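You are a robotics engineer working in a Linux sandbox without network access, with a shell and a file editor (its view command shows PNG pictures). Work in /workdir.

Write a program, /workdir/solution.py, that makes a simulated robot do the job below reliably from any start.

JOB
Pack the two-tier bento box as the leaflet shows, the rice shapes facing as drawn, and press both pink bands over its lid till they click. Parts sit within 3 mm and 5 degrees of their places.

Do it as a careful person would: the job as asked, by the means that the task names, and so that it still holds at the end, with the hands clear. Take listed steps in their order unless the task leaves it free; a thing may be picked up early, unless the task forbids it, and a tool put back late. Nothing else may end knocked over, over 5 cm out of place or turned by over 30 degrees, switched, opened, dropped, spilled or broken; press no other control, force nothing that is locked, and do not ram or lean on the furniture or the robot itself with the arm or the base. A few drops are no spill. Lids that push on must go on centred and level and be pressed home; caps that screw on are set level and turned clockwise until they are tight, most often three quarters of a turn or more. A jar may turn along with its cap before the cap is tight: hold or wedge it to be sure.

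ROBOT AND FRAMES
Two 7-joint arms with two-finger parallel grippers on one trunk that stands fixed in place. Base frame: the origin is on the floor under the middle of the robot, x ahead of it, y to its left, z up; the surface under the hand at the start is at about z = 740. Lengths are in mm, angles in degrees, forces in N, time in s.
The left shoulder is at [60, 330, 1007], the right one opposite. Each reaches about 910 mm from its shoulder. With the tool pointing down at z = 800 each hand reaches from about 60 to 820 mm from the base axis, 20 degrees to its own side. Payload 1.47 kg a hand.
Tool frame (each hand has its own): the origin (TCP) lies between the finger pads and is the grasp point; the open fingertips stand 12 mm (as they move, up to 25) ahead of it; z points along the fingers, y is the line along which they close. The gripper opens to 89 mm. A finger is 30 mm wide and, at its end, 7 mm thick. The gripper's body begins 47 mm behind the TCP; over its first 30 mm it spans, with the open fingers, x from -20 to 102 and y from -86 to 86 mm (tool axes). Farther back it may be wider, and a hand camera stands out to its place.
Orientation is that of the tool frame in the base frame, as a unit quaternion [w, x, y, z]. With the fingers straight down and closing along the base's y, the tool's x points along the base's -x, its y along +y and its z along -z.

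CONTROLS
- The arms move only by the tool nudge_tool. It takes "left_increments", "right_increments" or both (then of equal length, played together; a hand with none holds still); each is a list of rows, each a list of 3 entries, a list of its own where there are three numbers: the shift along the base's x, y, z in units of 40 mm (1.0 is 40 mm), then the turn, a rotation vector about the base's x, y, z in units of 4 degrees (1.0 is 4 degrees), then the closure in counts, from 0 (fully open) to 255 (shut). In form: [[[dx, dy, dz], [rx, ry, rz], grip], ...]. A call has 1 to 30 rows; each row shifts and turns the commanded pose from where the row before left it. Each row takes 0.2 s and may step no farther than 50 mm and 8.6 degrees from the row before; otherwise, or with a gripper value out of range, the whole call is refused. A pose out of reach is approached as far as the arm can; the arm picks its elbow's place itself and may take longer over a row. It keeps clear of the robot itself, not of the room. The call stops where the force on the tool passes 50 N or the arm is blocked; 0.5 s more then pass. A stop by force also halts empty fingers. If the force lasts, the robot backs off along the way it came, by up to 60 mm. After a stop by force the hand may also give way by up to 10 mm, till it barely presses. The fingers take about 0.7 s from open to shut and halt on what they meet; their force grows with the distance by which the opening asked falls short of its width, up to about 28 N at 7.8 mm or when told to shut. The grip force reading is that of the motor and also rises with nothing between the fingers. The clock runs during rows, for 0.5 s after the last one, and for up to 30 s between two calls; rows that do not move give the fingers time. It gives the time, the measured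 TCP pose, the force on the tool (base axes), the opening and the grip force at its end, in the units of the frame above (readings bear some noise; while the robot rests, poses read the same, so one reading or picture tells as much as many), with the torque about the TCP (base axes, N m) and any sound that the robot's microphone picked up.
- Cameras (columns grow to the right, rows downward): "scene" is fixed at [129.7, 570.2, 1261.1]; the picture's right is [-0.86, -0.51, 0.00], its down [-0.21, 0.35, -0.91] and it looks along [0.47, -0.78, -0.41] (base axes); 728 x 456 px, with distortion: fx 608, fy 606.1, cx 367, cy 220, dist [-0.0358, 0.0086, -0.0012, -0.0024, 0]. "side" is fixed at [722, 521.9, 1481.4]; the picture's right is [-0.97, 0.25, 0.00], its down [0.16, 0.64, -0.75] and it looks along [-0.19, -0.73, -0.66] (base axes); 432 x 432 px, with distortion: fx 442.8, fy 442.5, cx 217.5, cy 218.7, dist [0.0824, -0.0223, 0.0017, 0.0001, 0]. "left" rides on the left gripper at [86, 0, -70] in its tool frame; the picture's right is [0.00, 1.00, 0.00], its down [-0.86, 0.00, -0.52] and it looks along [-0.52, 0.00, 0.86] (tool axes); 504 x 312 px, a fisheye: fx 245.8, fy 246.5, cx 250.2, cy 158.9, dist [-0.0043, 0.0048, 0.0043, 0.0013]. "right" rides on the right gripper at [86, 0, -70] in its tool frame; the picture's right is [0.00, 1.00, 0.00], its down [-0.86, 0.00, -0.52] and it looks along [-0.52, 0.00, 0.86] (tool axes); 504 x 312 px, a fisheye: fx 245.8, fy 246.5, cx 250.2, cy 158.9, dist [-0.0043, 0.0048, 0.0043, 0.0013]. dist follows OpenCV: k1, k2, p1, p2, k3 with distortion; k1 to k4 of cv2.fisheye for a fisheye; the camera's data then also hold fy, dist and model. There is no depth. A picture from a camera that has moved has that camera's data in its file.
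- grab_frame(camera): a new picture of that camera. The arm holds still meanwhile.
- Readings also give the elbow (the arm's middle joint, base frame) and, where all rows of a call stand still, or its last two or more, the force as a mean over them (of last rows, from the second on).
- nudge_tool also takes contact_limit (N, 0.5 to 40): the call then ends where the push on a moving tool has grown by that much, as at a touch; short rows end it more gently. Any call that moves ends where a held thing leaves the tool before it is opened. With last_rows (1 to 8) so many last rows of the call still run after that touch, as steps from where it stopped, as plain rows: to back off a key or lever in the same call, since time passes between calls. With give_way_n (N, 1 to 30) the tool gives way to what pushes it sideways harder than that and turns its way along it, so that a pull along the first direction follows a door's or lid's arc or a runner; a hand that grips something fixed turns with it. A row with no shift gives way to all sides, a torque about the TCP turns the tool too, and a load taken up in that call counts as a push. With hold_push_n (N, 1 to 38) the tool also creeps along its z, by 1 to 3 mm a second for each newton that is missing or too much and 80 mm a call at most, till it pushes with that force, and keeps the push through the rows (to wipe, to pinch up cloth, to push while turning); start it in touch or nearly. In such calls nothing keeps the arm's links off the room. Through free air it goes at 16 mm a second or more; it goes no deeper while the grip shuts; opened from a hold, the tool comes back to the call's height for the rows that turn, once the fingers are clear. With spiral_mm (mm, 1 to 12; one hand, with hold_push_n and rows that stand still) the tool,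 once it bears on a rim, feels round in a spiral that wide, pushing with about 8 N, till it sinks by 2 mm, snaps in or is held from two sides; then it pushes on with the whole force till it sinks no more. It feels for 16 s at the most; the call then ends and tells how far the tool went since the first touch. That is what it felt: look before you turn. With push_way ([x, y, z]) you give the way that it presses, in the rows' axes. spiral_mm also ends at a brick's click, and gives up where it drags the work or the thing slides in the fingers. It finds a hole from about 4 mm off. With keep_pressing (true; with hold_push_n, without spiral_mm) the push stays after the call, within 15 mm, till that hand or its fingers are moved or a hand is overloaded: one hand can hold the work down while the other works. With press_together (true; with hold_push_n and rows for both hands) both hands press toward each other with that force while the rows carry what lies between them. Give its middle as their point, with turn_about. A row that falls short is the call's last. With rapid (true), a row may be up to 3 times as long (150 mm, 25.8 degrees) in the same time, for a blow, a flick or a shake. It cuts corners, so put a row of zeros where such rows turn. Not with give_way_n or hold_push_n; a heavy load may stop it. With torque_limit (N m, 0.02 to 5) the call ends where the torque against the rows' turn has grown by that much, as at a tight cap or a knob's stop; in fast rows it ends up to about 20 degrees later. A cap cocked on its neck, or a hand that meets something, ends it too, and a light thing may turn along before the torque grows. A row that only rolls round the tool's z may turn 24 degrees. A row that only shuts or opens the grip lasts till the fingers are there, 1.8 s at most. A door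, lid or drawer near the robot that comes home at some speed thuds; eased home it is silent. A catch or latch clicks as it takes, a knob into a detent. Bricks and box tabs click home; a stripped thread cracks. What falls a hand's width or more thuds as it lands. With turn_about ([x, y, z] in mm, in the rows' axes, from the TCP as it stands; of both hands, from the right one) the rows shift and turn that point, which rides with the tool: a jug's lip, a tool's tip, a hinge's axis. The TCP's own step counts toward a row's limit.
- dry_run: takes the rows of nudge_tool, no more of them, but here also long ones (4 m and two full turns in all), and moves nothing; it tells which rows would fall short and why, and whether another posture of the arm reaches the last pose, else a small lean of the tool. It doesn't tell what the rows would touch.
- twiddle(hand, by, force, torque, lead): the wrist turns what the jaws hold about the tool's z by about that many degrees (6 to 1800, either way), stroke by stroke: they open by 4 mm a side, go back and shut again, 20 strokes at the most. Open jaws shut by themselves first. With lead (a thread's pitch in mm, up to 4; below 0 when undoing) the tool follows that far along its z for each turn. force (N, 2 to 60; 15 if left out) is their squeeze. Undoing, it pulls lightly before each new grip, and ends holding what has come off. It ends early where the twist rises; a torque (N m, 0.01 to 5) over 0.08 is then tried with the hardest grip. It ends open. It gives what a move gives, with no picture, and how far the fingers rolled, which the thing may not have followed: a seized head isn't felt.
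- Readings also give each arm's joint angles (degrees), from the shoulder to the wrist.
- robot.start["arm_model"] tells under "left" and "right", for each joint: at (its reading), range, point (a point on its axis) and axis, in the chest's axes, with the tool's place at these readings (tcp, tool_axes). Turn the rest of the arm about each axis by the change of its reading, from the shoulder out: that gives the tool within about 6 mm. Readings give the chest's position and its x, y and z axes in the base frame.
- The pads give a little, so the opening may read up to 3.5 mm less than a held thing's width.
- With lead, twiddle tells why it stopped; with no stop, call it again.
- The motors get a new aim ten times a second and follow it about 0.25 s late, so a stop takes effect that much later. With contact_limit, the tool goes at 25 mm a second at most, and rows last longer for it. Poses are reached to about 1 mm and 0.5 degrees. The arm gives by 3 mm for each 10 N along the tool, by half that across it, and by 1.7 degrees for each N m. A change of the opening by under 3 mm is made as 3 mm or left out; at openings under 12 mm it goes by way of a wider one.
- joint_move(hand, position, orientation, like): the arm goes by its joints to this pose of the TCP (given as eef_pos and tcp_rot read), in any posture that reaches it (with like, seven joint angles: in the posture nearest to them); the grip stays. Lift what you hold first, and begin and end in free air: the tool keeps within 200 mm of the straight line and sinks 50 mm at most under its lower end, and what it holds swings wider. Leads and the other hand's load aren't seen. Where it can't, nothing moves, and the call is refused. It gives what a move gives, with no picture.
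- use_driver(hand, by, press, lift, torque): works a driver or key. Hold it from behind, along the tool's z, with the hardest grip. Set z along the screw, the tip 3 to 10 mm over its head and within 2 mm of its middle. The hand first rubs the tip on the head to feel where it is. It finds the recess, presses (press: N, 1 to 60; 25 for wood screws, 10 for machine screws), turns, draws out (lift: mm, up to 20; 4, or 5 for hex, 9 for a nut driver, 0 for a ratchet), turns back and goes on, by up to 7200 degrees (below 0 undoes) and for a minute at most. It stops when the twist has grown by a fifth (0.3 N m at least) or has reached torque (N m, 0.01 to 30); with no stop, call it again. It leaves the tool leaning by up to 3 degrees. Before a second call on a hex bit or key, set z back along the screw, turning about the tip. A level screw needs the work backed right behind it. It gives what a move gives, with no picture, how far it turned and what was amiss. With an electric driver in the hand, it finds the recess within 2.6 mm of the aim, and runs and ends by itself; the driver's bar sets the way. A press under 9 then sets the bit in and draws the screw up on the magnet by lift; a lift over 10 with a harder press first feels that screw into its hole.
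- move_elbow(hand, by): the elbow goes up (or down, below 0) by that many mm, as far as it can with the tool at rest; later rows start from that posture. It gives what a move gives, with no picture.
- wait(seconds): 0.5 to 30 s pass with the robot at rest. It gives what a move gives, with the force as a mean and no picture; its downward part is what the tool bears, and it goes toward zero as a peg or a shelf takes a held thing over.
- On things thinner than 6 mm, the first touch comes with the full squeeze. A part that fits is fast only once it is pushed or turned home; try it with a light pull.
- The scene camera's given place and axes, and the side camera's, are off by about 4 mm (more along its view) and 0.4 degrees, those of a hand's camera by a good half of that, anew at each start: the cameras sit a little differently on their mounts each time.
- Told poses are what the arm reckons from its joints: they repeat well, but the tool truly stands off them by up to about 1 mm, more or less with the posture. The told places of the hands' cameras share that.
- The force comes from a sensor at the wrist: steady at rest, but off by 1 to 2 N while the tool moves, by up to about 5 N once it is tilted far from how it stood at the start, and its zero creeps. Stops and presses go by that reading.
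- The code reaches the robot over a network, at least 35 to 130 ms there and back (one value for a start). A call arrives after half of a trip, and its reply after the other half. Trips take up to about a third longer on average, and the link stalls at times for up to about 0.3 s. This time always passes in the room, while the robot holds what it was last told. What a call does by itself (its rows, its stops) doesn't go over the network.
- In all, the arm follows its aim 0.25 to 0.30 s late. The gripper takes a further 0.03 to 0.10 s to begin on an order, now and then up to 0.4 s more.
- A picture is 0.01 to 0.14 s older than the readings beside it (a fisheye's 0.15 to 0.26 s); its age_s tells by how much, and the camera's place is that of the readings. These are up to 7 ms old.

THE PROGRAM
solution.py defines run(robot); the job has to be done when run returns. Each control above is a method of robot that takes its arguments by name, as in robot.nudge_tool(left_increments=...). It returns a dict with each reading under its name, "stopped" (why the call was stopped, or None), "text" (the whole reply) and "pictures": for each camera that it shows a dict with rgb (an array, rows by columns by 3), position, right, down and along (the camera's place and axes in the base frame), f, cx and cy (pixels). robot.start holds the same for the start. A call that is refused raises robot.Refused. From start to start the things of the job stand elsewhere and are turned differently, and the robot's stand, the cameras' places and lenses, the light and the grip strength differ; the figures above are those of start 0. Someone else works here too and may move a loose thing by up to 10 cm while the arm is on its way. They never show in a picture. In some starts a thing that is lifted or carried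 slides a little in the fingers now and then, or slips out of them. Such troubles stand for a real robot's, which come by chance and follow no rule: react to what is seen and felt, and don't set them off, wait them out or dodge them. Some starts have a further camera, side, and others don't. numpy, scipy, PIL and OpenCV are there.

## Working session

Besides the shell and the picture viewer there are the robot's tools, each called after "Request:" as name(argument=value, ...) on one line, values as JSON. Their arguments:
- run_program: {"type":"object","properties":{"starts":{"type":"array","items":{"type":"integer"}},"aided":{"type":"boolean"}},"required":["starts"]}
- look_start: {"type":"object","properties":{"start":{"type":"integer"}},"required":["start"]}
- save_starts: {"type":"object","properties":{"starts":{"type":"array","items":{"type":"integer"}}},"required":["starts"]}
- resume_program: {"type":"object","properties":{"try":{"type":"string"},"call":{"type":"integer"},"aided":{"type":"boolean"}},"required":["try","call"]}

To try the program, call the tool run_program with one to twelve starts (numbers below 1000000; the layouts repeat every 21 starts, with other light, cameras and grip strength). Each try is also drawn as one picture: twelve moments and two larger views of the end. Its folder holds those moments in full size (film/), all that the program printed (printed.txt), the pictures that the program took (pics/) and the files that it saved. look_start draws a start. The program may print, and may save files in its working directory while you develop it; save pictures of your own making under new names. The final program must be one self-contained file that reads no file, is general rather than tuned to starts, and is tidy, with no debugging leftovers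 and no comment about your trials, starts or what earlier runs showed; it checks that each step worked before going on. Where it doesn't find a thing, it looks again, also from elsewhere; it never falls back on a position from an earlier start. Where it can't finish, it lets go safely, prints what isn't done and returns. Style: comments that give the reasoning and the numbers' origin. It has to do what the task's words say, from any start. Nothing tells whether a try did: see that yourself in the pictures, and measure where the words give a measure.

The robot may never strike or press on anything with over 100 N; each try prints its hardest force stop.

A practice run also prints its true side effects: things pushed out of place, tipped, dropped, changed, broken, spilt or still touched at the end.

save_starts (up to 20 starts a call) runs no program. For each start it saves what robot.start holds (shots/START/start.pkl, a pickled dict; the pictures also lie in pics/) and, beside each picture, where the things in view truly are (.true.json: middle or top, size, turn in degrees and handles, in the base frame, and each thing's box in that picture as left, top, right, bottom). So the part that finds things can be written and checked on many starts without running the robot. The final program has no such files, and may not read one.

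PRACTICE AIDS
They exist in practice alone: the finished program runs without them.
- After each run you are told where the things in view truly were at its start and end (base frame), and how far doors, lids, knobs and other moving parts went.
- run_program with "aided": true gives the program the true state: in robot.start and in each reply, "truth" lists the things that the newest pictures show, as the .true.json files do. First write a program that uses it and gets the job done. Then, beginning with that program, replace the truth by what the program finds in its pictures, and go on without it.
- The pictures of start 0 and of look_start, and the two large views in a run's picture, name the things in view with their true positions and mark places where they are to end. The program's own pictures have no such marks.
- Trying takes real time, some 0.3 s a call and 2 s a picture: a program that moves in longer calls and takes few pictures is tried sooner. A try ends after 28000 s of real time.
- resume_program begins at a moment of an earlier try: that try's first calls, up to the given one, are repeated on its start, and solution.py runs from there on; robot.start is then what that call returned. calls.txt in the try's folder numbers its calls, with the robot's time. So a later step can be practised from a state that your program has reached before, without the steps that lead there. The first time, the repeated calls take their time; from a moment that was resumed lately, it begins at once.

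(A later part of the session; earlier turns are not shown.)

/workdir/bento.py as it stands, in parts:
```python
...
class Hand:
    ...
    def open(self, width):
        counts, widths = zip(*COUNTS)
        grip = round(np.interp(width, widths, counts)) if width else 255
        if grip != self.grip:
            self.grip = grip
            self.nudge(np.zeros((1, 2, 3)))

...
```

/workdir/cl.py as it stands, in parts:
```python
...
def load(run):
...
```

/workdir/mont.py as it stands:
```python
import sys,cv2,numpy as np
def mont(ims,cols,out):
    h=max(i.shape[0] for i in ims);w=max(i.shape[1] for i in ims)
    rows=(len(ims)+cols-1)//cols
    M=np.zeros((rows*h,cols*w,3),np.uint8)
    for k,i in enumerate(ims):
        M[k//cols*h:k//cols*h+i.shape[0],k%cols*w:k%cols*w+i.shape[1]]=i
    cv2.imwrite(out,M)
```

Request:
run_program(starts=[1012,1013,1014,1015,1016,1017,1018,1019,1020,1021,1022,1023])

```text
start 1012: the program ran to its end; ended at 1407 s after 1000 calls; force stops 0; side effects: none; picture: runs/077_start1012/film.png
truly, at the start (base frame, mm): bento box middle [670.0, -125.0, 763.0], turned -90.0 degrees; upper bento tier middle [733.0, 113.0, 766.0], turned -91.0 degrees; bento lid middle [792.0, -111.0, 760.0], turned -91.0 degrees; green divider middle [565.0, 169.0, 764.0], turned -67.0 degrees; green divider middle [581.0, 132.0, 764.0], turned -67.0 degrees; green divider middle [597.0, 96.0, 764.0], turned -67.0 degrees; green divider middle [613.0, 59.0, 764.0], turned -67.0 degrees; heart onigiri middle [800.0, -251.0, 760.0], turned 27.0 degrees; heart onigiri middle [551.0, -350.0, 762.0], turned -94.0 degrees; triangle onigiri middle [812.0, -343.0, 762.0], turned 8.0 degrees; orange food cup middle [556.0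, -218.0, 750.0], turned 173.0 degrees; omelette roll middle [433.0, -355.0, 753.0], turned -23.0 degrees; orange food cup middle [711.0, -289.0, 759.0], turned -90.0 degrees; omelette roll middle [697.0, -411.0, 762.0], turned -19.0 degrees; cherry tomato middle [624.0, -358.0, 761.0], turned -173.0 degrees; meatball middle [422.0, -205.0, 752.0], turned 44.0 degrees
truly, at the end (base frame, mm): bento box middle [341.0, -37.0, 762.0], turned -90.0 degrees; upper bento tier middle [341.0, -37.0, 804.0], turned 90.0 degrees; bento lid middle [341.0, -37.0, 843.0], turned 90.0 degrees; green divider middle [341.0, -66.0, 805.0], turned -90.0 degrees; green divider middle [341.0, -8.0, 805.0], turned -90.0 degrees; green divider middle [340.0, -65.0, 760.0], turned -90.0 degrees; green divider middle [340.0, -8.0, 760.0], turned -90.0 degrees; heart onigiri middle [340.0, -94.0, 757.0], turned -91.0 degrees; heart onigiri middle [340.0, 20.0, 757.0], turned -90.0 degrees; triangle onigiri middle [344.0, -36.0, 757.0], turned -90.0 degrees; orange food cup middle [363.0, 21.0, 799.0], turned -82.0 degrees; omelette roll middle [362.0, -37.0, 802.0], turned 146.0 degrees; orange food cup middle [320.0, 21.0, 799.0], turned 120.0 degrees; omelette roll middle [319.0, -37.0, 802.0], turned 11.0 degrees; cherry tomato middle [320.0, 20.0, 805.0], turned -142.0 degrees; meatball middle [361.0, 19.0, 805.0], turned -45.0 degrees
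Packed, and both bands latched. No part measures over 1.8 mm or 1.0 degrees off.

start 1013: the program ran to its end; ended at 1625 s after 1146 calls; force stops 0; side effects: none; picture: runs/077_start1013/film.png
truly, at the start (base frame, mm): bento box middle [675.0, -132.0, 763.0], turned -90.0 degrees; upper bento tier middle [717.0, 110.0, 766.0], turned -86.0 degrees; bento lid middle [804.0, -152.0, 760.0], turned -91.0 degrees; green divider middle [544.0, 123.0, 764.0], turned -83.0 degrees; green divider middle [549.0, 84.0, 764.0], turned -83.0 degrees; green divider middle [553.0, 44.0, 764.0], turned -83.0 degrees; green divider middle [558.0, 4.0, 764.0], turned -83.0 degrees; heart onigiri middle [756.0, -293.0, 762.0], turned 136.0 degrees; heart onigiri middle [852.0, -403.0, 758.0], turned 10.0 degrees; triangle onigiri middle [546.0, -320.0, 762.0], turned -131.0 degrees; orange food cup middle [412.0, -429.0, 750.0], turned -124.0 degrees; omelette roll middle [557.0, -436.0, 762.0], turned -178.0 degrees; orange food cup middle [716.0, -434.0, 759.0], turned -144.0 degrees; omelette roll middle [631.0, -448.0, 759.0], turned -172.0 degrees; cherry tomato middle [793.0, -409.0, 761.0], turned -48.0 degrees; meatball middle [368.0, -280.0, 752.0], turned -90.0 degrees
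truly, at the end (base frame, mm): bento box middle [319.0, -58.0, 762.0], turned -91.0 degrees; upper bento tier middle [319.0, -57.0, 804.0], turned -91.0 degrees; bento lid middle [319.0, -57.0, 843.0], turned 89.0 degrees; green divider middle [319.0, -85.0, 805.0], turned -91.0 degrees; green divider middle [320.0, -28.0, 805.0], turned -91.0 degrees; green divider middle [318.0, -85.0, 760.0], turned -91.0 degrees; green divider middle [319.0, -29.0, 760.0], turned -91.0 degrees; heart onigiri middle [319.0, -1.0, 757.0], turned -91.0 degrees; heart onigiri middle [317.0, -115.0, 757.0], turned -91.0 degrees; triangle onigiri middle [323.0, -56.0, 757.0], turned -91.0 degrees; orange food cup middle [342.0, 0.0, 799.0], turned 160.0 degrees; omelette roll middle [340.0, -58.0, 802.0], turned -178.0 degrees; orange food cup middle [299.0, 1.0, 799.0], turned 97.0 degrees; omelette roll middle [297.0, -56.0, 802.0], turned -7.0 degrees; cherry tomato middle [299.0, 0.0, 805.0], turned -124.0 degrees; meatball middle [341.0, -1.0, 805.0], turned -146.0 degrees
Packed, and both bands latched. No part measures over 1.5 mm or 0.4 degrees off.

start 1014: the program ran to its end; ended at 1535 s after 1095 calls; force stops 0; side effects: none; picture: runs/077_start1014/film.png
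truly, at the start (base frame, mm): bento box middle [667.0, -130.0, 763.0], turned -92.0 degrees; upper bento tier middle [771.0, 99.0, 766.0], turned -105.0 degrees; bento lid middle [800.0, -125.0, 760.0], turned -92.0 degrees; green divider middle [579.0, 146.0, 764.0], turned -60.0 degrees; green divider middle [599.0, 111.0, 764.0], turned -60.0 degrees; green divider middle [619.0, 77.0, 764.0], turned -60.0 degrees; green divider middle [640.0, 42.0, 764.0], turned -60.0 degrees; heart onigiri middle [732.0, -265.0, 762.0], turned 75.0 degrees; heart onigiri middle [501.0, -36.0, 753.0], turned -156.0 degrees; triangle onigiri middle [385.0, -340.0, 753.0], turned 18.0 degrees; orange food cup middle [455.0, -381.0, 750.0], turned -47.0 degrees; omelette roll middle [687.0, -415.0, 762.0], turned 96.0 degrees; orange food cup middle [621.0, -263.0, 759.0], turned -133.0 degrees; omelette roll middle [577.0, -389.0, 762.0], turned -60.0 degrees; cherry tomato middle [592.0, -468.0, 752.0], turned 47.0 degrees; meatball middle [884.0, -387.0, 752.0], turned -175.0 degrees
truly, at the end (base frame, mm): bento box middle [339.0, -38.0, 762.0], turned -89.0 degrees; upper bento tier middle [339.0, -37.0, 804.0], turned -90.0 degrees; bento lid middle [339.0, -36.0, 843.0], turned -90.0 degrees; green divider middle [339.0, -66.0, 760.0], turned -89.0 degrees; green divider middle [339.0, -9.0, 760.0], turned -89.0 degrees; green divider middle [339.0, -8.0, 805.0], turned -90.0 degrees; green divider middle [339.0, -65.0, 805.0], turned -90.0 degrees; heart onigiri middle [339.0, -95.0, 757.0], turned -89.0 degrees; heart onigiri middle [338.0, 19.0, 757.0], turned -89.0 degrees; triangle onigiri middle [344.0, -39.0, 757.0], turned -89.0 degrees; orange food cup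 middle [318.0, 20.0, 799.0], turned -153.0 degrees; omelette roll middle [317.0, -37.0, 802.0], turned 111.0 degrees; orange food cup middle [360.0, 20.0, 799.0], turned 18.0 degrees; omelette roll middle [360.0, -37.0, 802.0], turned -12.0 degrees; cherry tomato middle [318.0, 20.0, 806.0], turned 137.0 degrees; meatball middle [360.0, 20.0, 805.0], turned -104.0 degrees
Packed, and both bands latched. No part measures over 1.6 mm or 0.5 degrees off.

start 1015: the program ran to its end; ended at 1355 s after 1012 calls; force stops 0; side effects: none; picture: runs/077_start1015/film.png
truly, at the start (base frame, mm): bento box middle [673.0, -122.0, 763.0], turned -90.0 degrees; upper bento tier middle [799.0, 117.0, 766.0], turned -92.0 degrees; bento lid middle [804.0, -128.0, 760.0], turned -89.0 degrees; green divider middle [539.0, 154.0, 764.0], turned -94.0 degrees; green divider middle [536.0, 114.0, 764.0], turned -94.0 degrees; green divider middle [533.0, 74.0, 764.0], turned -94.0 degrees; green divider middle [530.0, 34.0, 764.0], turned -94.0 degrees; heart onigiri middle [566.0, -246.0, 759.0], turned 12.0 degrees; heart onigiri middle [523.0, -448.0, 760.0], turned -132.0 degrees; triangle onigiri middle [458.0, -279.0, 753.0], turned -94.0 degrees; orange food cup middle [495.0, -150.0, 750.0], turned -86.0 degrees; omelette roll middle [569.0, -363.0, 762.0], turned 5.0 degrees; orange food cup middle [882.0, -394.0, 750.0], turned -158.0 degrees; omelette roll middle [710.0, -273.0, 762.0], turned 97.0 degrees; cherry tomato middle [669.0, -465.0, 752.0], turned 64.0 degrees; meatball middle [532.0, -313.0, 761.0], turned 160.0 degrees
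truly, at the end (base frame, mm): bento box middle [321.0, -34.0, 762.0], turned -90.0 degrees; upper bento tier middle [321.0, -33.0, 804.0], turned -90.0 degrees; bento lid middle [321.0, -33.0, 843.0], turned -90.0 degrees; green divider middle [322.0, -62.0, 805.0], turned -90.0 degrees; green divider middle [322.0, -5.0, 805.0], turned -90.0 degrees; green divider middle [321.0, -61.0, 760.0], turned -90.0 degrees; green divider middle [321.0, -5.0, 760.0], turned -90.0 degrees; heart onigiri middle [320.0, 23.0, 757.0], turned -89.0 degrees; heart onigiri middle [321.0, -92.0, 757.0], turned -90.0 degrees; triangle onigiri middle [319.0, -31.0, 757.0], turned 31.0 degrees; orange food cup middle [343.0, 24.0, 799.0], turned 4.0 degrees; omelette roll middle [343.0, -33.0, 802.0], turned 34.0 degrees; orange food cup middle [299.0, 24.0, 799.0], turned 23.0 degrees; omelette roll middle [299.0, -33.0, 802.0], turned 66.0 degrees; cherry tomato middle [300.0, 24.0, 805.0], turned 78.0 degrees; meatball middle [343.0, 24.0, 805.0], turned -157.0 degrees
Packed, and both bands latched. No part measures over 1.7 mm or 1.3 degrees off.

start 1016: the program ran to its end; ended at 1549 s after 1110 calls; force stops 0; side effects: none; picture: runs/077_start1016/film.png
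truly, at the start (base frame, mm): bento box middle [670.0, -125.0, 763.0], turned -90.0 degrees; upper bento tier middle [459.0, 60.0, 766.0], turned -60.0 degrees; bento lid middle [794.0, -114.0, 760.0], turned -92.0 degrees; green divider middle [676.0, 124.0, 764.0], turned -109.0 degrees; green divider middle [663.0, 86.0, 764.0], turned -109.0 degrees; green divider middle [651.0, 48.0, 764.0], turned -109.0 degrees; green divider middle [638.0, 10.0, 764.0], turned -109.0 degrees; heart onigiri middle [804.0, -348.0, 762.0], turned 99.0 degrees; heart onigiri middle [575.0, -244.0, 758.0], turned 88.0 degrees; triangle onigiri middle [362.0, -193.0, 753.0], turned 114.0 degrees; orange food cup middle [446.0, -462.0, 750.0], turned -22.0 degrees; omelette roll middle [606.0, -414.0, 762.0], turned 0.0 degrees; orange food cup middle [650.0, -247.0, 755.0], turned 16.0 degrees; omelette roll middle [428.0, -274.0, 753.0], turned 28.0 degrees; cherry tomato middle [743.0, -468.0, 752.0], turned 58.0 degrees; meatball middle [671.0, -394.0, 761.0], turned -16.0 degrees
truly, at the end (base frame, mm): bento box middle [300.0, -39.0, 762.0], turned -91.0 degrees; upper bento tier middle [300.0, -40.0, 804.0], turned -91.0 degrees; bento lid middle [300.0, -40.0, 843.0], turned 89.0 degrees; green divider middle [299.0, -68.0, 805.0], turned -91.0 degrees; green divider middle [301.0, -11.0, 805.0], turned -91.0 degrees; green divider middle [299.0, -68.0, 760.0], turned -91.0 degrees; green divider middle [300.0, -11.0, 760.0], turned -91.0 degrees; heart onigiri middle [298.0, -97.0, 757.0], turned -91.0 degrees; heart onigiri middle [300.0, 18.0, 757.0], turned -91.0 degrees; triangle onigiri middle [297.0, -43.0, 757.0], turned 149.0 degrees; orange food cup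 middle [278.0, 18.0, 799.0], turned -113.0 degrees; omelette roll middle [278.0, -40.0, 802.0], turned 44.0 degrees; orange food cup middle [322.0, 18.0, 799.0], turned 32.0 degrees; omelette roll middle [322.0, -40.0, 802.0], turned 100.0 degrees; cherry tomato middle [279.0, 18.0, 805.0], turned 27.0 degrees; meatball middle [321.0, 16.0, 805.0], turned -46.0 degrees
Packed, and both bands latched. No part measures over 1.9 mm or 0.6 degrees off.

start 1017: the program ran to its end; ended at 1569 s after 1060 calls; force stops 0; side effects: none; picture: runs/077_start1017/film.png
truly, at the start (base frame, mm): bento box middle [670.0, -125.0, 763.0], turned -90.0 degrees; upper bento tier middle [512.0, 61.0, 766.0], turned 81.0 degrees; bento lid middle [800.0, -125.0, 760.0], turned -92.0 degrees; green divider middle [747.0, 167.0, 764.0], turned -95.0 degrees; green divider middle [743.0, 128.0, 764.0], turned -95.0 degrees; green divider middle [740.0, 88.0, 764.0], turned -95.0 degrees; green divider middle [736.0, 48.0, 764.0], turned -95.0 degrees; heart onigiri middle [523.0, -317.0, 762.0], turned 168.0 degrees; heart onigiri middle [690.0, -466.0, 753.0], turned 21.0 degrees; triangle onigiri middle [384.0, -293.0, 753.0], turned 124.0 degrees; orange food cup middle [394.0, -132.0, 750.0], turned 8.0 degrees; omelette roll middle [776.0, -325.0, 762.0], turned -1.0 degrees; orange food cup middle [772.0, -436.0, 759.0], turned 3.0 degrees; omelette roll middle [700.0, -391.0, 762.0], turned 53.0 degrees; cherry tomato middle [827.0, -270.0, 761.0], turned -150.0 degrees; meatball middle [462.0, -379.0, 752.0], turned -111.0 degrees
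truly, at the end (base frame, mm): bento box middle [299.0, 25.0, 762.0], turned -91.0 degrees; upper bento tier middle [299.0, 25.0, 804.0], turned 89.0 degrees; bento lid middle [299.0, 25.0, 843.0], turned 89.0 degrees; green divider middle [299.0, -3.0, 805.0], turned -91.0 degrees; green divider middle [300.0, 54.0, 805.0], turned 89.0 degrees; green divider middle [299.0, -4.0, 760.0], turned 89.0 degrees; green divider middle [299.0, 53.0, 760.0], turned 89.0 degrees; heart onigiri middle [299.0, 82.0, 757.0], turned -91.0 degrees; heart onigiri middle [298.0, -32.0, 757.0], turned -91.0 degrees; triangle onigiri middle [304.0, 25.0, 757.0], turned -91.0 degrees; orange food cup middle [322.0, 82.0, 799.0], turned 126.0 degrees; omelette roll middle [278.0, 26.0, 802.0], turned -125.0 degrees; orange food cup middle [278.0, 83.0, 799.0], turned -116.0 degrees; omelette roll middle [321.0, 25.0, 802.0], turned 53.0 degrees; cherry tomato middle [279.0, 82.0, 805.0], turned -120.0 degrees; meatball middle [320.0, 82.0, 805.0], turned -21.0 degrees
Packed, and both bands latched. No part measures over 1.3 mm or 0.5 degrees off.

start 1018: the program ran to its end; ended at 1656 s after 1167 calls; force stops 0; side effects: none; picture: runs/077_start1018/film.png
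truly, at the start (base frame, mm): bento box middle [665.0, -146.0, 763.0], turned -89.0 degrees; upper bento tier middle [737.0, 129.0, 766.0], turned -76.0 degrees; bento lid middle [785.0, -108.0, 760.0], turned -90.0 degrees; green divider middle [568.0, 149.0, 764.0], turned -77.0 degrees; green divider middle [577.0, 110.0, 764.0], turned -77.0 degrees; green divider middle [586.0, 71.0, 764.0], turned -77.0 degrees; green divider middle [595.0, 32.0, 764.0], turned -77.0 degrees; heart onigiri middle [718.0, -281.0, 762.0], turned 41.0 degrees; heart onigiri middle [430.0, -265.0, 753.0], turned -177.0 degrees; triangle onigiri middle [629.0, -437.0, 762.0], turned 108.0 degrees; orange food cup middle [506.0, -212.0, 750.0], turned 114.0 degrees; omelette roll middle [386.0, -335.0, 753.0], turned 164.0 degrees; orange food cup middle [763.0, -429.0, 759.0], turned 80.0 degrees; omelette roll middle [820.0, -312.0, 762.0], turned -152.0 degrees; cherry tomato middle [398.0, -182.0, 752.0], turned 139.0 degrees; meatball middle [530.0, -418.0, 761.0], turned -127.0 degrees
truly, at the end (base frame, mm): bento box middle [339.0, -19.0, 762.0], turned -91.0 degrees; upper bento tier middle [340.0, -18.0, 804.0], turned -91.0 degrees; bento lid middle [340.0, -18.0, 843.0], turned 89.0 degrees; green divider middle [339.0, -47.0, 805.0], turned -91.0 degrees; green divider middle [341.0, 11.0, 805.0], turned -91.0 degrees; green divider middle [340.0, -47.0, 760.0], turned -91.0 degrees; green divider middle [340.0, 10.0, 760.0], turned -91.0 degrees; heart onigiri middle [338.0, -77.0, 757.0], turned -91.0 degrees; heart onigiri middle [340.0, 39.0, 757.0], turned -91.0 degrees; triangle onigiri middle [338.0, -21.0, 757.0], turned 149.0 degrees; orange food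 cup middle [362.0, 39.0, 799.0], turned -142.0 degrees; omelette roll middle [361.0, -18.0, 802.0], turned -92.0 degrees; orange food cup middle [318.0, 40.0, 799.0], turned -42.0 degrees; omelette roll middle [318.0, -18.0, 802.0], turned 87.0 degrees; cherry tomato middle [320.0, 40.0, 805.0], turned 136.0 degrees; meatball middle [362.0, 38.0, 805.0], turned -160.0 degrees
Packed, and both bands latched. No part measures over 1.4 mm or 0.6 degrees off.

start 1019: the program ran to its end; ended at 1696 s after 1191 calls; force stops 0; side effects: none; picture: runs/077_start1019/film.png
truly, at the start (base frame, mm): bento box middle [670.0, -175.0, 763.0], turned -90.0 degrees; upper bento tier middle [676.0, 81.0, 766.0], turned -78.0 degrees; bento lid middle [800.0, -175.0, 760.0], turned -92.0 degrees; green divider middle [495.0, 47.0, 764.0], turned -99.0 degrees; green divider middle [489.0, 8.0, 764.0], turned -99.0 degrees; green divider middle [483.0, -32.0, 764.0], turned -99.0 degrees; green divider middle [477.0, -71.0, 764.0], turned -99.0 degrees; heart onigiri middle [476.0, -277.0, 753.0], turned 56.0 degrees; heart onigiri middle [544.0, -435.0, 762.0], turned 84.0 degrees; triangle onigiri middle [357.0, -317.0, 753.0], turned 28.0 degrees; orange food cup middle [652.0, -314.0, 759.0], turned 131.0 degrees; omelette roll middle [678.0, -522.0, 753.0], turned -64.0 degrees; orange food cup middle [566.0, -347.0, 759.0], turned -102.0 degrees; omelette roll middle [385.0, -468.0, 753.0], turned -33.0 degrees; cherry tomato middle [591.0, -537.0, 752.0], turned -105.0 degrees; meatball middle [553.0, -261.0, 752.0], turned -85.0 degrees
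truly, at the end (base frame, mm): bento box middle [321.0, -47.0, 762.0], turned -91.0 degrees; upper bento tier middle [321.0, -47.0, 804.0], turned -90.0 degrees; bento lid middle [321.0, -46.0, 843.0], turned -90.0 degrees; green divider middle [321.0, -75.0, 805.0], turned -90.0 degrees; green divider middle [321.0, -18.0, 805.0], turned -90.0 degrees; green divider middle [321.0, -76.0, 760.0], turned -91.0 degrees; green divider middle [321.0, -19.0, 760.0], turned -91.0 degrees; heart onigiri middle [321.0, 9.0, 757.0], turned -91.0 degrees; heart onigiri middle [319.0, -105.0, 757.0], turned -91.0 degrees; triangle onigiri middle [320.0, -44.0, 757.0], turned 29.0 degrees; orange food cup middle [299.0, 10.0, 799.0], turned -79.0 degrees; omelette roll middle [299.0, -47.0, 802.0], turned -79.0 degrees; orange food cup middle [341.0, 9.0, 799.0], turned 140.0 degrees; omelette roll middle [343.0, -47.0, 802.0], turned -62.0 degrees; cherry tomato middle [298.0, 12.0, 805.0], turned -121.0 degrees; meatball middle [342.0, 9.0, 805.0], turned -15.0 degrees
Packed, and both bands latched. No part measures over 2.1 mm or 0.5 degrees off.

start 1020: the program ran to its end; ended at 1420 s after 1016 calls; force stops 0; side effects: none; picture: runs/077_start1020/film.png
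truly, at the start (base frame, mm): bento box middle [464.0, 36.0, 762.0], turned -180.0 degrees; upper bento tier middle [789.0, 164.0, 766.0], turned 175.0 degrees; bento lid middle [801.0, -148.0, 760.0], turned -91.0 degrees; green divider middle [620.0, 145.0, 764.0], turned -90.0 degrees; green divider middle [620.0, 105.0, 764.0], turned -90.0 degrees; green divider middle [620.0, 65.0, 764.0], turned -90.0 degrees; green divider middle [620.0, 25.0, 764.0], turned -90.0 degrees; heart onigiri middle [561.0, -265.0, 762.0], turned -113.0 degrees; heart onigiri middle [707.0, -218.0, 753.0], turned 57.0 degrees; triangle onigiri middle [605.0, -377.0, 762.0], turned 109.0 degrees; orange food cup middle [641.0, -74.0, 750.0], turned 65.0 degrees; omelette roll middle [678.0, -147.0, 753.0], turned -118.0 degrees; orange food cup middle [652.0, -454.0, 755.0], turned -92.0 degrees; omelette roll middle [506.0, -441.0, 758.0], turned -163.0 degrees; cherry tomato middle [744.0, -416.0, 761.0], turned -71.0 degrees; meatball middle [460.0, -312.0, 752.0], turned 158.0 degrees
truly, at the end (base frame, mm): bento box middle [342.0, -39.0, 762.0], turned -90.0 degrees; upper bento tier middle [342.0, -39.0, 804.0], turned 90.0 degrees; bento lid middle [342.0, -39.0, 843.0], turned 90.0 degrees; green divider middle [342.0, -67.0, 805.0], turned -90.0 degrees; green divider middle [342.0, -10.0, 805.0], turned -90.0 degrees; green divider middle [341.0, -67.0, 760.0], turned -90.0 degrees; green divider middle [341.0, -11.0, 760.0], turned -90.0 degrees; heart onigiri middle [341.0, 18.0, 757.0], turned -90.0 degrees; heart onigiri middle [340.0, -95.0, 757.0], turned -90.0 degrees; triangle onigiri middle [340.0, -40.0, 757.0], turned 150.0 degrees; orange food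 cup middle [365.0, 17.0, 799.0], turned -26.0 degrees; omelette roll middle [363.0, -39.0, 802.0], turned -164.0 degrees; orange food cup middle [321.0, 19.0, 799.0], turned -75.0 degrees; omelette roll middle [321.0, -39.0, 802.0], turned 5.0 degrees; cherry tomato middle [320.0, 18.0, 805.0], turned -43.0 degrees; meatball middle [365.0, 18.0, 805.0], turned 170.0 degrees
Packed, and both bands latched. No part measures over 1.7 mm or 0.4 degrees off.

start 1021: the program ran to its end; ended at 1762 s after 1220 calls; force stops 0; side effects: none; picture: runs/077_start1021/film.png
truly, at the start (base frame, mm): bento box middle [670.0, -125.0, 763.0], turned -90.0 degrees; upper bento tier middle [740.0, 123.0, 766.0], turned -52.0 degrees; bento lid middle [800.0, -125.0, 760.0], turned -92.0 degrees; green divider middle [530.0, 161.0, 764.0], turned -61.0 degrees; green divider middle [549.0, 126.0, 764.0], turned -61.0 degrees; green divider middle [568.0, 91.0, 764.0], turned -61.0 degrees; green divider middle [587.0, 56.0, 764.0], turned -61.0 degrees; heart onigiri middle [439.0, -198.0, 753.0], turned -86.0 degrees; heart onigiri middle [559.0, -343.0, 762.0], turned -176.0 degrees; triangle onigiri middle [644.0, -409.0, 762.0], turned 35.0 degrees; orange food cup middle [458.0, -389.0, 750.0], turned -73.0 degrees; omelette roll middle [435.0, -327.0, 753.0], turned -177.0 degrees; orange food cup middle [762.0, -405.0, 759.0], turned -14.0 degrees; omelette roll middle [644.0, -286.0, 762.0], turned -107.0 degrees; cherry tomato middle [871.0, -389.0, 752.0], turned -22.0 degrees; meatball middle [801.0, -227.0, 753.0], turned -173.0 degrees
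truly, at the end (base frame, mm): bento box middle [341.0, -41.0, 762.0], turned -91.0 degrees; upper bento tier middle [342.0, -40.0, 804.0], turned 89.0 degrees; bento lid middle [341.0, -39.0, 843.0], turned -91.0 degrees; green divider middle [342.0, -68.0, 805.0], turned -91.0 degrees; green divider middle [342.0, -11.0, 805.0], turned -91.0 degrees; green divider middle [341.0, -12.0, 760.0], turned -91.0 degrees; green divider middle [341.0, -69.0, 760.0], turned -91.0 degrees; heart onigiri middle [342.0, 16.0, 757.0], turned -91.0 degrees; heart onigiri middle [340.0, -98.0, 757.0], turned -92.0 degrees; triangle onigiri middle [345.0, -40.0, 757.0], turned -91.0 degrees; orange food cup middle [363.0, 17.0, 799.0], turned 167.0 degrees; omelette roll middle [363.0, -41.0, 802.0], turned -147.0 degrees; orange food cup middle [321.0, 18.0, 799.0], turned -135.0 degrees; omelette roll middle [321.0, -41.0, 802.0], turned -151.0 degrees; cherry tomato middle [322.0, 18.0, 805.0], turned 110.0 degrees; meatball middle [363.0, 16.0, 806.0], turned -9.0 degrees
Packed, and both bands latched. No part measures over 1.4 mm or 1.3 degrees off.

start 1022: the program ran to its end; ended at 2325 s after 1623 calls; force stops 0; side effects: none; picture: runs/077_start1022/film.png
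truly, at the start (base frame, mm): bento box middle [674.0, -228.0, 763.0], turned -90.0 degrees; upper bento tier middle [766.0, 6.0, 766.0], turned 100.0 degrees; bento lid middle [798.0, -209.0, 760.0], turned -89.0 degrees; green divider middle [556.0, 33.0, 764.0], turned -54.0 degrees; green divider middle [580.0, 1.0, 764.0], turned -54.0 degrees; green divider middle [604.0, -32.0, 764.0], turned -54.0 degrees; green divider middle [627.0, -64.0, 764.0], turned -54.0 degrees; heart onigiri middle [414.0, -328.0, 753.0], turned 126.0 degrees; heart onigiri middle [484.0, -492.0, 756.0], turned -128.0 degrees; triangle onigiri middle [535.0, -414.0, 762.0], turned 65.0 degrees; orange food cup middle [629.0, -389.0, 759.0], turned -90.0 degrees; omelette roll middle [655.0, -469.0, 762.0], turned 42.0 degrees; orange food cup middle [720.0, -351.0, 756.0], turned 125.0 degrees; omelette roll middle [718.0, -497.0, 762.0], turned 87.0 degrees; cherry tomato middle [837.0, -542.0, 752.0], turned -150.0 degrees; meatball middle [728.0, -570.0, 752.0], turned 50.0 degrees
truly, at the end (base frame, mm): bento box middle [339.0, -34.0, 762.0], turned -91.0 degrees; upper bento tier middle [339.0, -34.0, 804.0], turned 90.0 degrees; bento lid middle [339.0, -34.0, 843.0], turned 90.0 degrees; green divider middle [340.0, -6.0, 760.0], turned -91.0 degrees; green divider middle [339.0, -62.0, 760.0], turned -91.0 degrees; green divider middle [339.0, -5.0, 805.0], turned -90.0 degrees; green divider middle [339.0, -62.0, 805.0], turned -90.0 degrees; heart onigiri middle [340.0, 23.0, 757.0], turned -91.0 degrees; heart onigiri middle [339.0, -91.0, 757.0], turned -91.0 degrees; triangle onigiri middle [337.0, -38.0, 757.0], turned 151.0 degrees; orange food cup middle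 [361.0, 23.0, 799.0], turned 135.0 degrees; omelette roll middle [360.0, -34.0, 802.0], turned 163.0 degrees; orange food cup middle [318.0, 22.0, 799.0], turned -102.0 degrees; omelette roll middle [318.0, -34.0, 802.0], turned 131.0 degrees; cherry tomato middle [317.0, 24.0, 805.0], turned 88.0 degrees; meatball middle [360.0, 23.0, 806.0], turned -123.0 degrees
Packed, and both bands latched. No part measures over 1.8 mm or 1.2 degrees off.

start 1023: the program ran to its end; ended at 2058 s after 1392 calls; force stops 0; side effects: none; picture: runs/077_start1023/film.png
truly, at the start (base frame, mm): bento box middle [672.0, -156.0, 763.0], turned -94.0 degrees; upper bento tier middle [476.0, 41.0, 766.0], turned -61.0 degrees; bento lid middle [798.0, -147.0, 760.0], turned -91.0 degrees; green divider middle [649.0, 144.0, 764.0], turned -79.0 degrees; green divider middle [657.0, 105.0, 764.0], turned -79.0 degrees; green divider middle [664.0, 66.0, 764.0], turned -79.0 degrees; green divider middle [672.0, 27.0, 764.0], turned -79.0 degrees; heart onigiri middle [581.0, -299.0, 759.0], turned 9.0 degrees; heart onigiri middle [531.0, -504.0, 758.0], turned -3.0 degrees; triangle onigiri middle [437.0, -133.0, 753.0], turned 55.0 degrees; orange food cup middle [475.0, -300.0, 750.0], turned 74.0 degrees; omelette roll middle [399.0, -247.0, 753.0], turned -16.0 degrees; orange food cup middle [682.0, -321.0, 759.0], turned -26.0 degrees; omelette roll middle [722.0, -413.0, 762.0], turned 106.0 degrees; cherry tomato middle [639.0, -516.0, 752.0], turned -33.0 degrees; meatball middle [851.0, -491.0, 753.0], turned 61.0 degrees
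truly, at the end (base frame, mm): bento box middle [300.0, -52.0, 762.0], turned -91.0 degrees; upper bento tier middle [300.0, -52.0, 804.0], turned 89.0 degrees; bento lid middle [299.0, -51.0, 843.0], turned 89.0 degrees; green divider middle [300.0, -80.0, 805.0], turned -91.0 degrees; green divider middle [301.0, -23.0, 805.0], turned -91.0 degrees; green divider middle [299.0, -81.0, 760.0], turned -91.0 degrees; green divider middle [300.0, -24.0, 760.0], turned -91.0 degrees; heart onigiri middle [300.0, 5.0, 757.0], turned -90.0 degrees; heart onigiri middle [298.0, -110.0, 757.0], turned -91.0 degrees; triangle onigiri middle [298.0, -55.0, 757.0], turned 149.0 degrees; orange food cup middle [322.0, 5.0, 799.0], turned -153.0 degrees; omelette roll middle [321.0, -52.0, 802.0], turned 11.0 degrees; orange food cup middle [278.0, 5.0, 799.0], turned 138.0 degrees; omelette roll middle [278.0, -51.0, 802.0], turned -167.0 degrees; cherry tomato middle [279.0, 6.0, 805.0], turned -5.0 degrees; meatball middle [324.0, 5.0, 805.0], turned 148.0 degrees
Packed, and both bands latched. No part measures over 1.6 mm or 0.8 degrees off.
```

```bash
cd /workdir; cp solution.py solution_keep.py; cat > t61.py <<'E'
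import numpy as np
# start: box, tier, hearts, triangle, cups, rolls, tomato, meatball (from the reply of run 077)
D={1012:((341,-37,-90),(341,-37,-90),[(340,-94,-91),(340,20,-90)],(344,-36,-90),[(363,21),(320,21)],[(362,-37),(319,-37)],(320,20),(361,19)),
1013:((319,-58,-91),(319,-57,-91),[(319,-1,-91),(317,-115,-91)],(323,-56,-91),[(342,0),(299,1)],[(340,-58),(297,-56)],(299,0),(341,-1)),
1014:((339,-38,-89),(339,-37,-90),[(339,-95,-89),(338,19,-89)],(344,-39,-89),[(318,20),(360,20)],[(317,-37),(360,-37)],(318,20),(360,20)),
1015:((321,-34,-90),(321,-33,-90),[(320,23,-89),(321,-92,-90)],(319,-31,31),[(343,24),(299,24)],[(343,-33),(299,-33)],(300,24),(343,24)),
1016:((300,-39,-91),(300,-40,-91),[(298,-97,-91),(300,18,-91)],(297,-43,149),[(278,18),(322,18)],[(278,-40),(322,-40)],(279,18),(321,16)),
1017:((299,25,-91),(299,25,-91),[(299,82,-91),(298,-32,-91)],(304,25,-91),[(322,82),(278,83)],[(278,26),(321,25)],(279,82),(320,82)),
1018:((339,-19,-91),(340,-18,-91),[(338,-77,-91),(340,39,-91)],(338,-21,149),[(362,39),(318,40)],[(361,-18),(318,-18)],(320,40),(362,38)),
1019:((321,-47,-91),(321,-47,-90),[(321,9,-91),(319,-105,-91)],(320,-44,29),[(299,10),(341,9)],[(299,-47),(343,-47)],(298,12),(342,9)),
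1020:((342,-39,-90),(342,-39,-90),[(341,18,-90),(340,-95,-90)],(340,-40,150),[(365,17),(321,19)],[(363,-39),(321,-39)],(320,18),(365,18)),
1021:((341,-41,-91),(342,-40,-91),[(342,16,-91),(340,-98,-92)],(345,-40,-91),[(363,17),(321,18)],[(363,-41),(321,-41)],(322,18),(363,16)),
1022:((339,-34,-91),(339,-34,-90),[(340,23,-91),(339,-91,-91)],(337,-38,151),[(361,23),(318,22)],[(360,-34),(318,-34)],(317,24),(360,23)),
1023:((300,-52,-91),(300,-52,-91),[(300,5,-90),(298,-110,-91)],(298,-55,149),[(322,5),(278,5)],[(321,-52),(278,-51)],(279,6),(324,5))}
def loc(h,p):
    a=np.radians(h[2]);d=np.subtract(p[:2],h[:2]);return np.array([d@(np.cos(a),np.sin(a)),d@(-np.sin(a),np.cos(a))])
def e(h,p,T): return min(np.linalg.norm(loc(h,p)-t) for t in T)
for s,(b,t,H,tr,C,R,to,me) in D.items():
    a=np.radians(tr[2]);tc=np.array(tr[:2])-4.1*np.array([-np.sin(a),np.cos(a)])
    r=dict(heart=max(e(b,h,[(57,0),(-57,0)]) for h in H),tri=e(b,tc,[(0,0)]),cup=max(e(t,c,[(-57,21.5),(-57,-21.5)]) for c in C),roll=max(e(t,c,[(0,21.5),(0,-21.5)]) for c in R),tom=e(t,to,[(-57,-21.5)]),meat=e(t,me,[(-57,21.5)]))
    print(s,{k:round(float(v),1) for k,v in r.items()},'yaw',max(abs(h[2]-b[2]) for h in H),abs((tr[2]-b[2]+60)%120-60))
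E
python t61.py; OMP_NUM_THREADS=1 python - <<'E'
from cl import *
A=[];B=[]
for s in range(1012,1024):
    im=cv2.imread(f'runs/077_start{s}/film.png');F=load(f'077_start{s}')
    x=cv2.imread(F[-1]['file']);x=cv2.resize(x,None,fx=.8,fy=.8,interpolation=cv2.INTER_AREA);cv2.putText(x,str(s),(3,14),0,.5,(0,255,255),1);A.append(x)
    # last close picture over the open tier that shows the blue pot
    for d in F[::-1]:
        p=d['tool'][:3,3]
        if p[0]<430 and 850<p[2]<880 and abs(d['along'][2])>.93:
            x=cv2.imread(d['file']).astype(int);c=x[60:180,170:330]
            if ((c[...,0]>c[...,2]+60)&(c[...,0]>c[...,1]+25)).sum()>600: break
    x=cv2.resize(x.astype(np.uint8),None,fx=.8,fy=.8,interpolation=cv2.INTER_AREA);cv2.putText(x,str(s),(3,14),0,.5,(0,255,255),1);B.append(x)
mont(A,4,'v/a.png');mont(B,4,'v/b.png')
E
```

```text
1012 {'heart': 1.0, 'tri': 1.5, 'cup': 1.1, 'roll': 0.5, 'tom': 0.5, 'meat': 1.8} yaw 1 0
1013 {'heart': 1.0, 'tri': 2.1, 'cup': 0.8, 'roll': 0.8, 'tom': 0.6, 'meat': 0.8} yaw 0 0
1014 {'heart': 1.0, 'tri': 1.4, 'cup': 0.5, 'roll': 0.5, 'tom': 0.5, 'meat': 0.5} yaw 0 0
1015 {'heart': 1.0, 'tri': 0.5, 'cup': 0.5, 'roll': 0.5, 'tom': 0.5, 'meat': 0.5} yaw 1 1
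1016 {'heart': 1.4, 'tri': 1.0, 'cup': 1.6, 'roll': 0.6, 'tom': 0.8, 'meat': 1.6} yaw 0 0
1017 {'heart': 1.0, 'tri': 0.9, 'cup': 0.8, 'roll': 0.8, 'tom': 0.6, 'meat': 1.5} yaw 0 0
1018 {'heart': 1.0, 'tri': 1.9, 'cup': 1.6, 'roll': 0.6, 'tom': 0.8, 'meat': 0.8} yaw 0 0
1019 {'heart': 1.4, 'tri': 1.1, 'cup': 1.8, 'roll': 0.5, 'tom': 2.5, 'meat': 1.1} yaw 0 0
1020 {'heart': 2.2, 'tri': 2.6, 'cup': 1.8, 'roll': 0.5, 'tom': 0.5, 'meat': 1.5} yaw 0 0
1021 {'heart': 0.0, 'tri': 1.1, 'cup': 1.5, 'roll': 1.5, 'tom': 0.8, 'meat': 1.6} yaw 1 0
1022 {'heart': 1.0, 'tri': 0.4, 'cup': 1.1, 'roll': 0.5, 'tom': 1.1, 'meat': 0.5} yaw 0 2
1023 {'heart': 1.4, 'tri': 0.5, 'cup': 1.5, 'roll': 0.8, 'tom': 0.8, 'meat': 1.6} yaw 1 0
```

View /workdir/v/a.png

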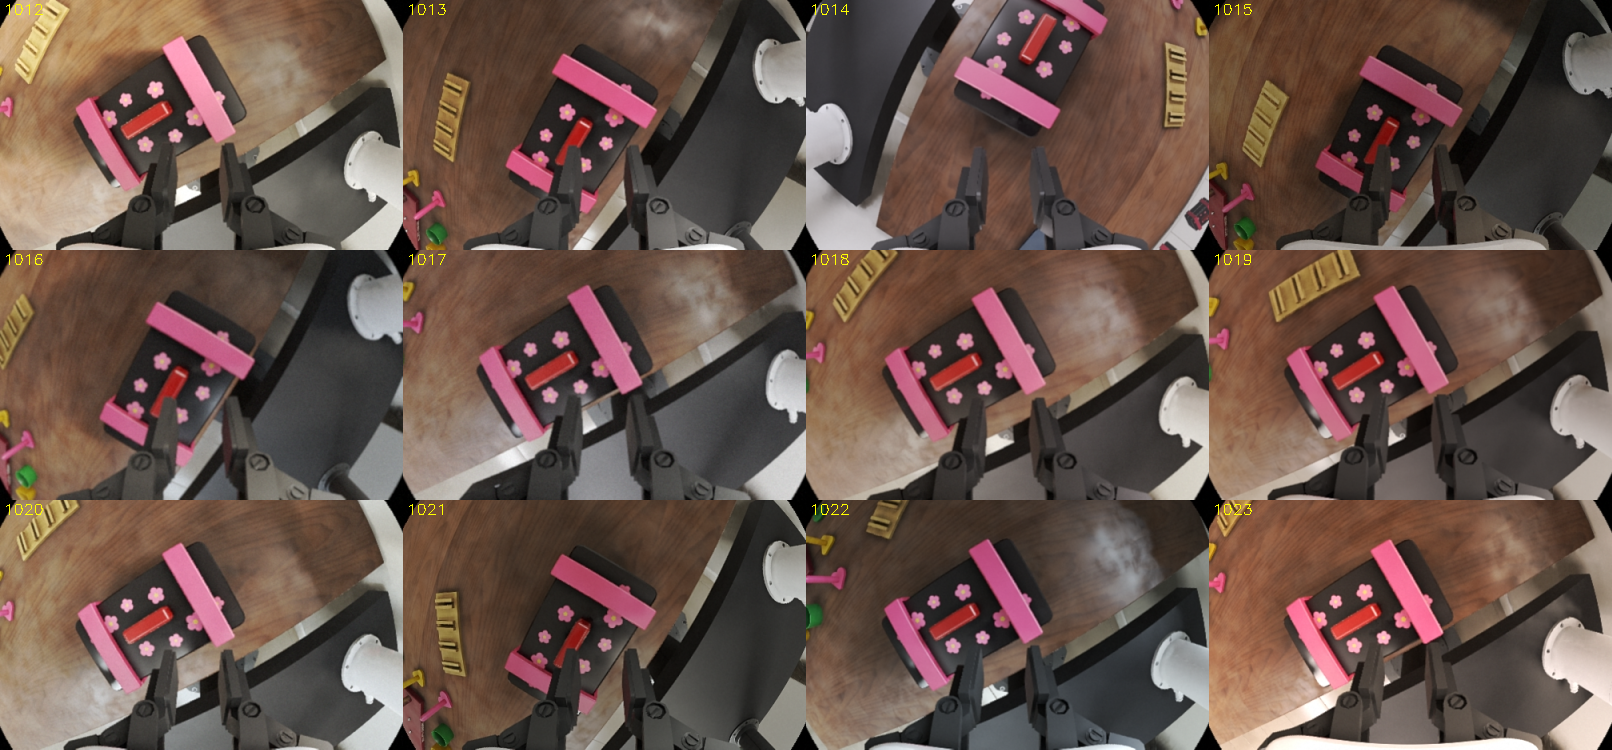

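View /workdir/v/b.png

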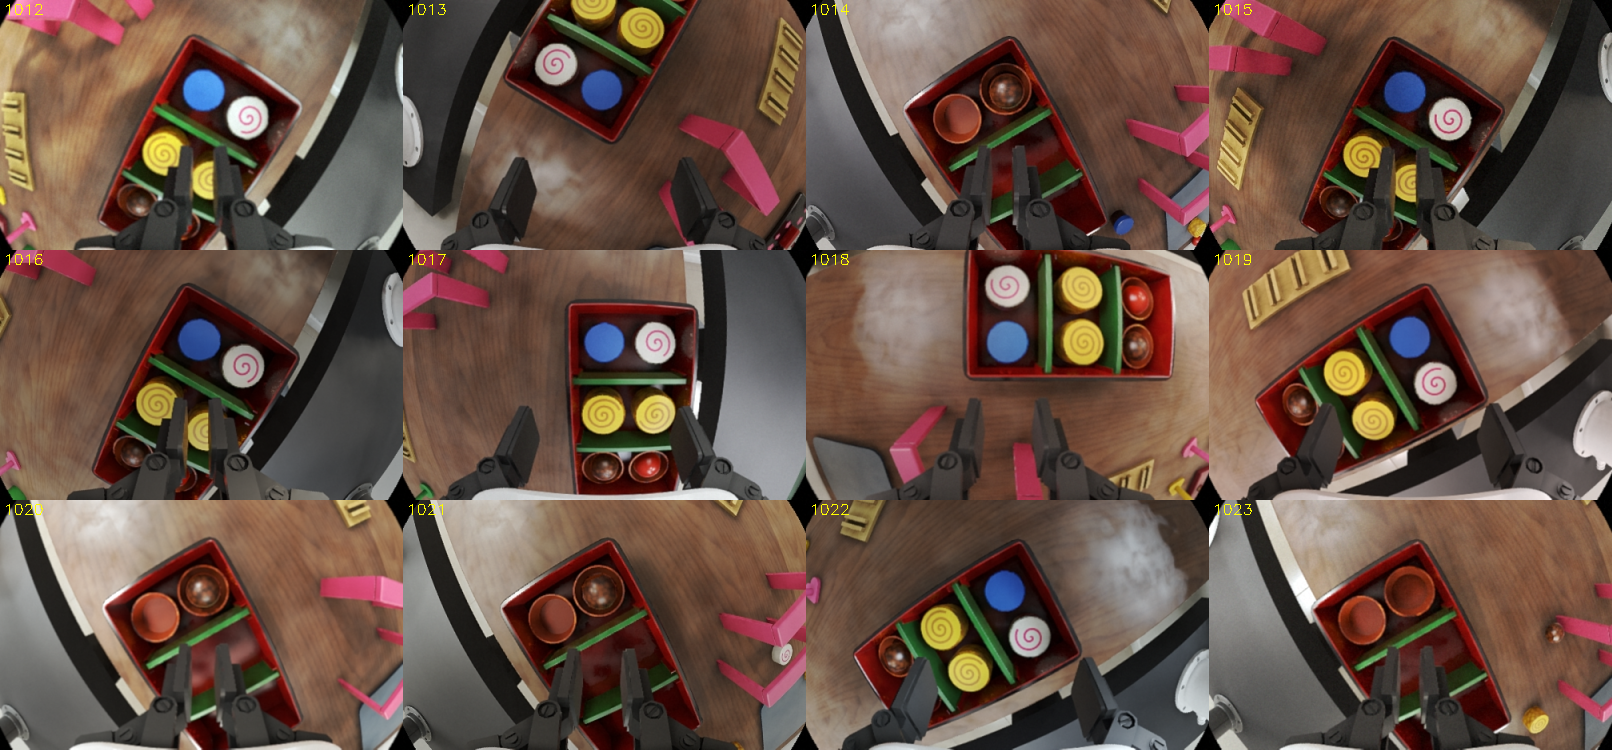

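```bash
cd /workdir; OMP_NUM_THREADS=1 python - <<'E'
from cl import *
B=[]
def put(d,t):
    x=cv2.resize(cv2.imread(d['file']),None,fx=.8,fy=.8,interpolation=cv2.INTER_AREA);cv2.putText(x,t,(3,14),0,.5,(0,255,255),1);B.append(x)
for s in (1014,1020,1021,1023):
    F=load(f'077_start{s}')
    for d in F[::-1]:
        p=d['tool'][:3,3]
        if p[0]<430 and 850<p[2]<885:
            c=cv2.imread(d['file']).astype(int)[60:180,170:330]
            if ((c[...,0]>c[...,2]+40)&(c[...,0]>c[...,1]+15)).sum()>600: break
    put(d,f'{s} tier')
for s in range(1012,1024):
    L=[l.split() for l in open(f'runs/077_start{s}/calls.txt') if l[0].isdigit()];F=load(f'077_start{s}')
    q=''.join(l[3][0] for l in L)
    # stop, recover (wait, move), open, recover (wait, move)
    hits=[m.start() for m in re.finditer('nwnnwn[jw]',q)]
    print(s,len(hits),[L[h][1] for h in hits])
    for h in hits[:2]:
        k=q[:h].count('g')
        if len(B)<20: put(F[k-1],f'{s} before {L[h][1]}');put(F[k],f'{s} after')
mont(B,4,'v/b.png')
E
cmp solution.py bento.py && cmp solution.py runs/077_start1012/solution.py && echo same; head -30 solution.py; grep -n -i -E "start [0-9]|trial|\brun [0-9]|debug|TODO" solution.py
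```

```text
1012 2 ['485.1', '981.6']
1013 1 ['577.1']
1014 1 ['1136.2']
1015 1 ['742.2']
1016 0 []
1017 0 []
1018 1 ['470.3']
1019 0 []
1020 0 []
1021 3 ['171.2', '366.3', '666.6']
1022 7 ['253.5', '422.7', '931.9', '971.0', '1209.1', '1770.8', '2170.2']
1023 2 ['111.7', '1183.5']
same
"""Packs the two-tier bento box as its leaflet shows.

The hand cameras survey the table and every part is fitted to its outline in the pictures. The
box is carried to a clear place that both arms reach. Each part is then fetched with a grasp that
is planned round its neighbours, set down on the way where it has to be gripped otherwise, put in
its place, measured there and corrected if need be. Lengths are in mm, angles in degrees, forces
in N; a pose is a 4 x 4 matrix in the base frame unless its name says otherwise.
"""
import itertools
from collections import namedtuple
from contextlib import contextmanager
from functools import lru_cache

import cv2
import numpy as np
from scipy import ndimage
from scipy.optimize import least_squares
from scipy.sparse.csgraph import dijkstra
from scipy.spatial import ConvexHull, cKDTree
from scipy.spatial.transform import Rotation

TABLE = 740.0
UP = np.array([0.0, 0.0, 1.0])


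class Setback(Exception):
    """A step did not work out; the job looks again and has another go."""


# ---------------------------------------------------------------------------------------- poses
```

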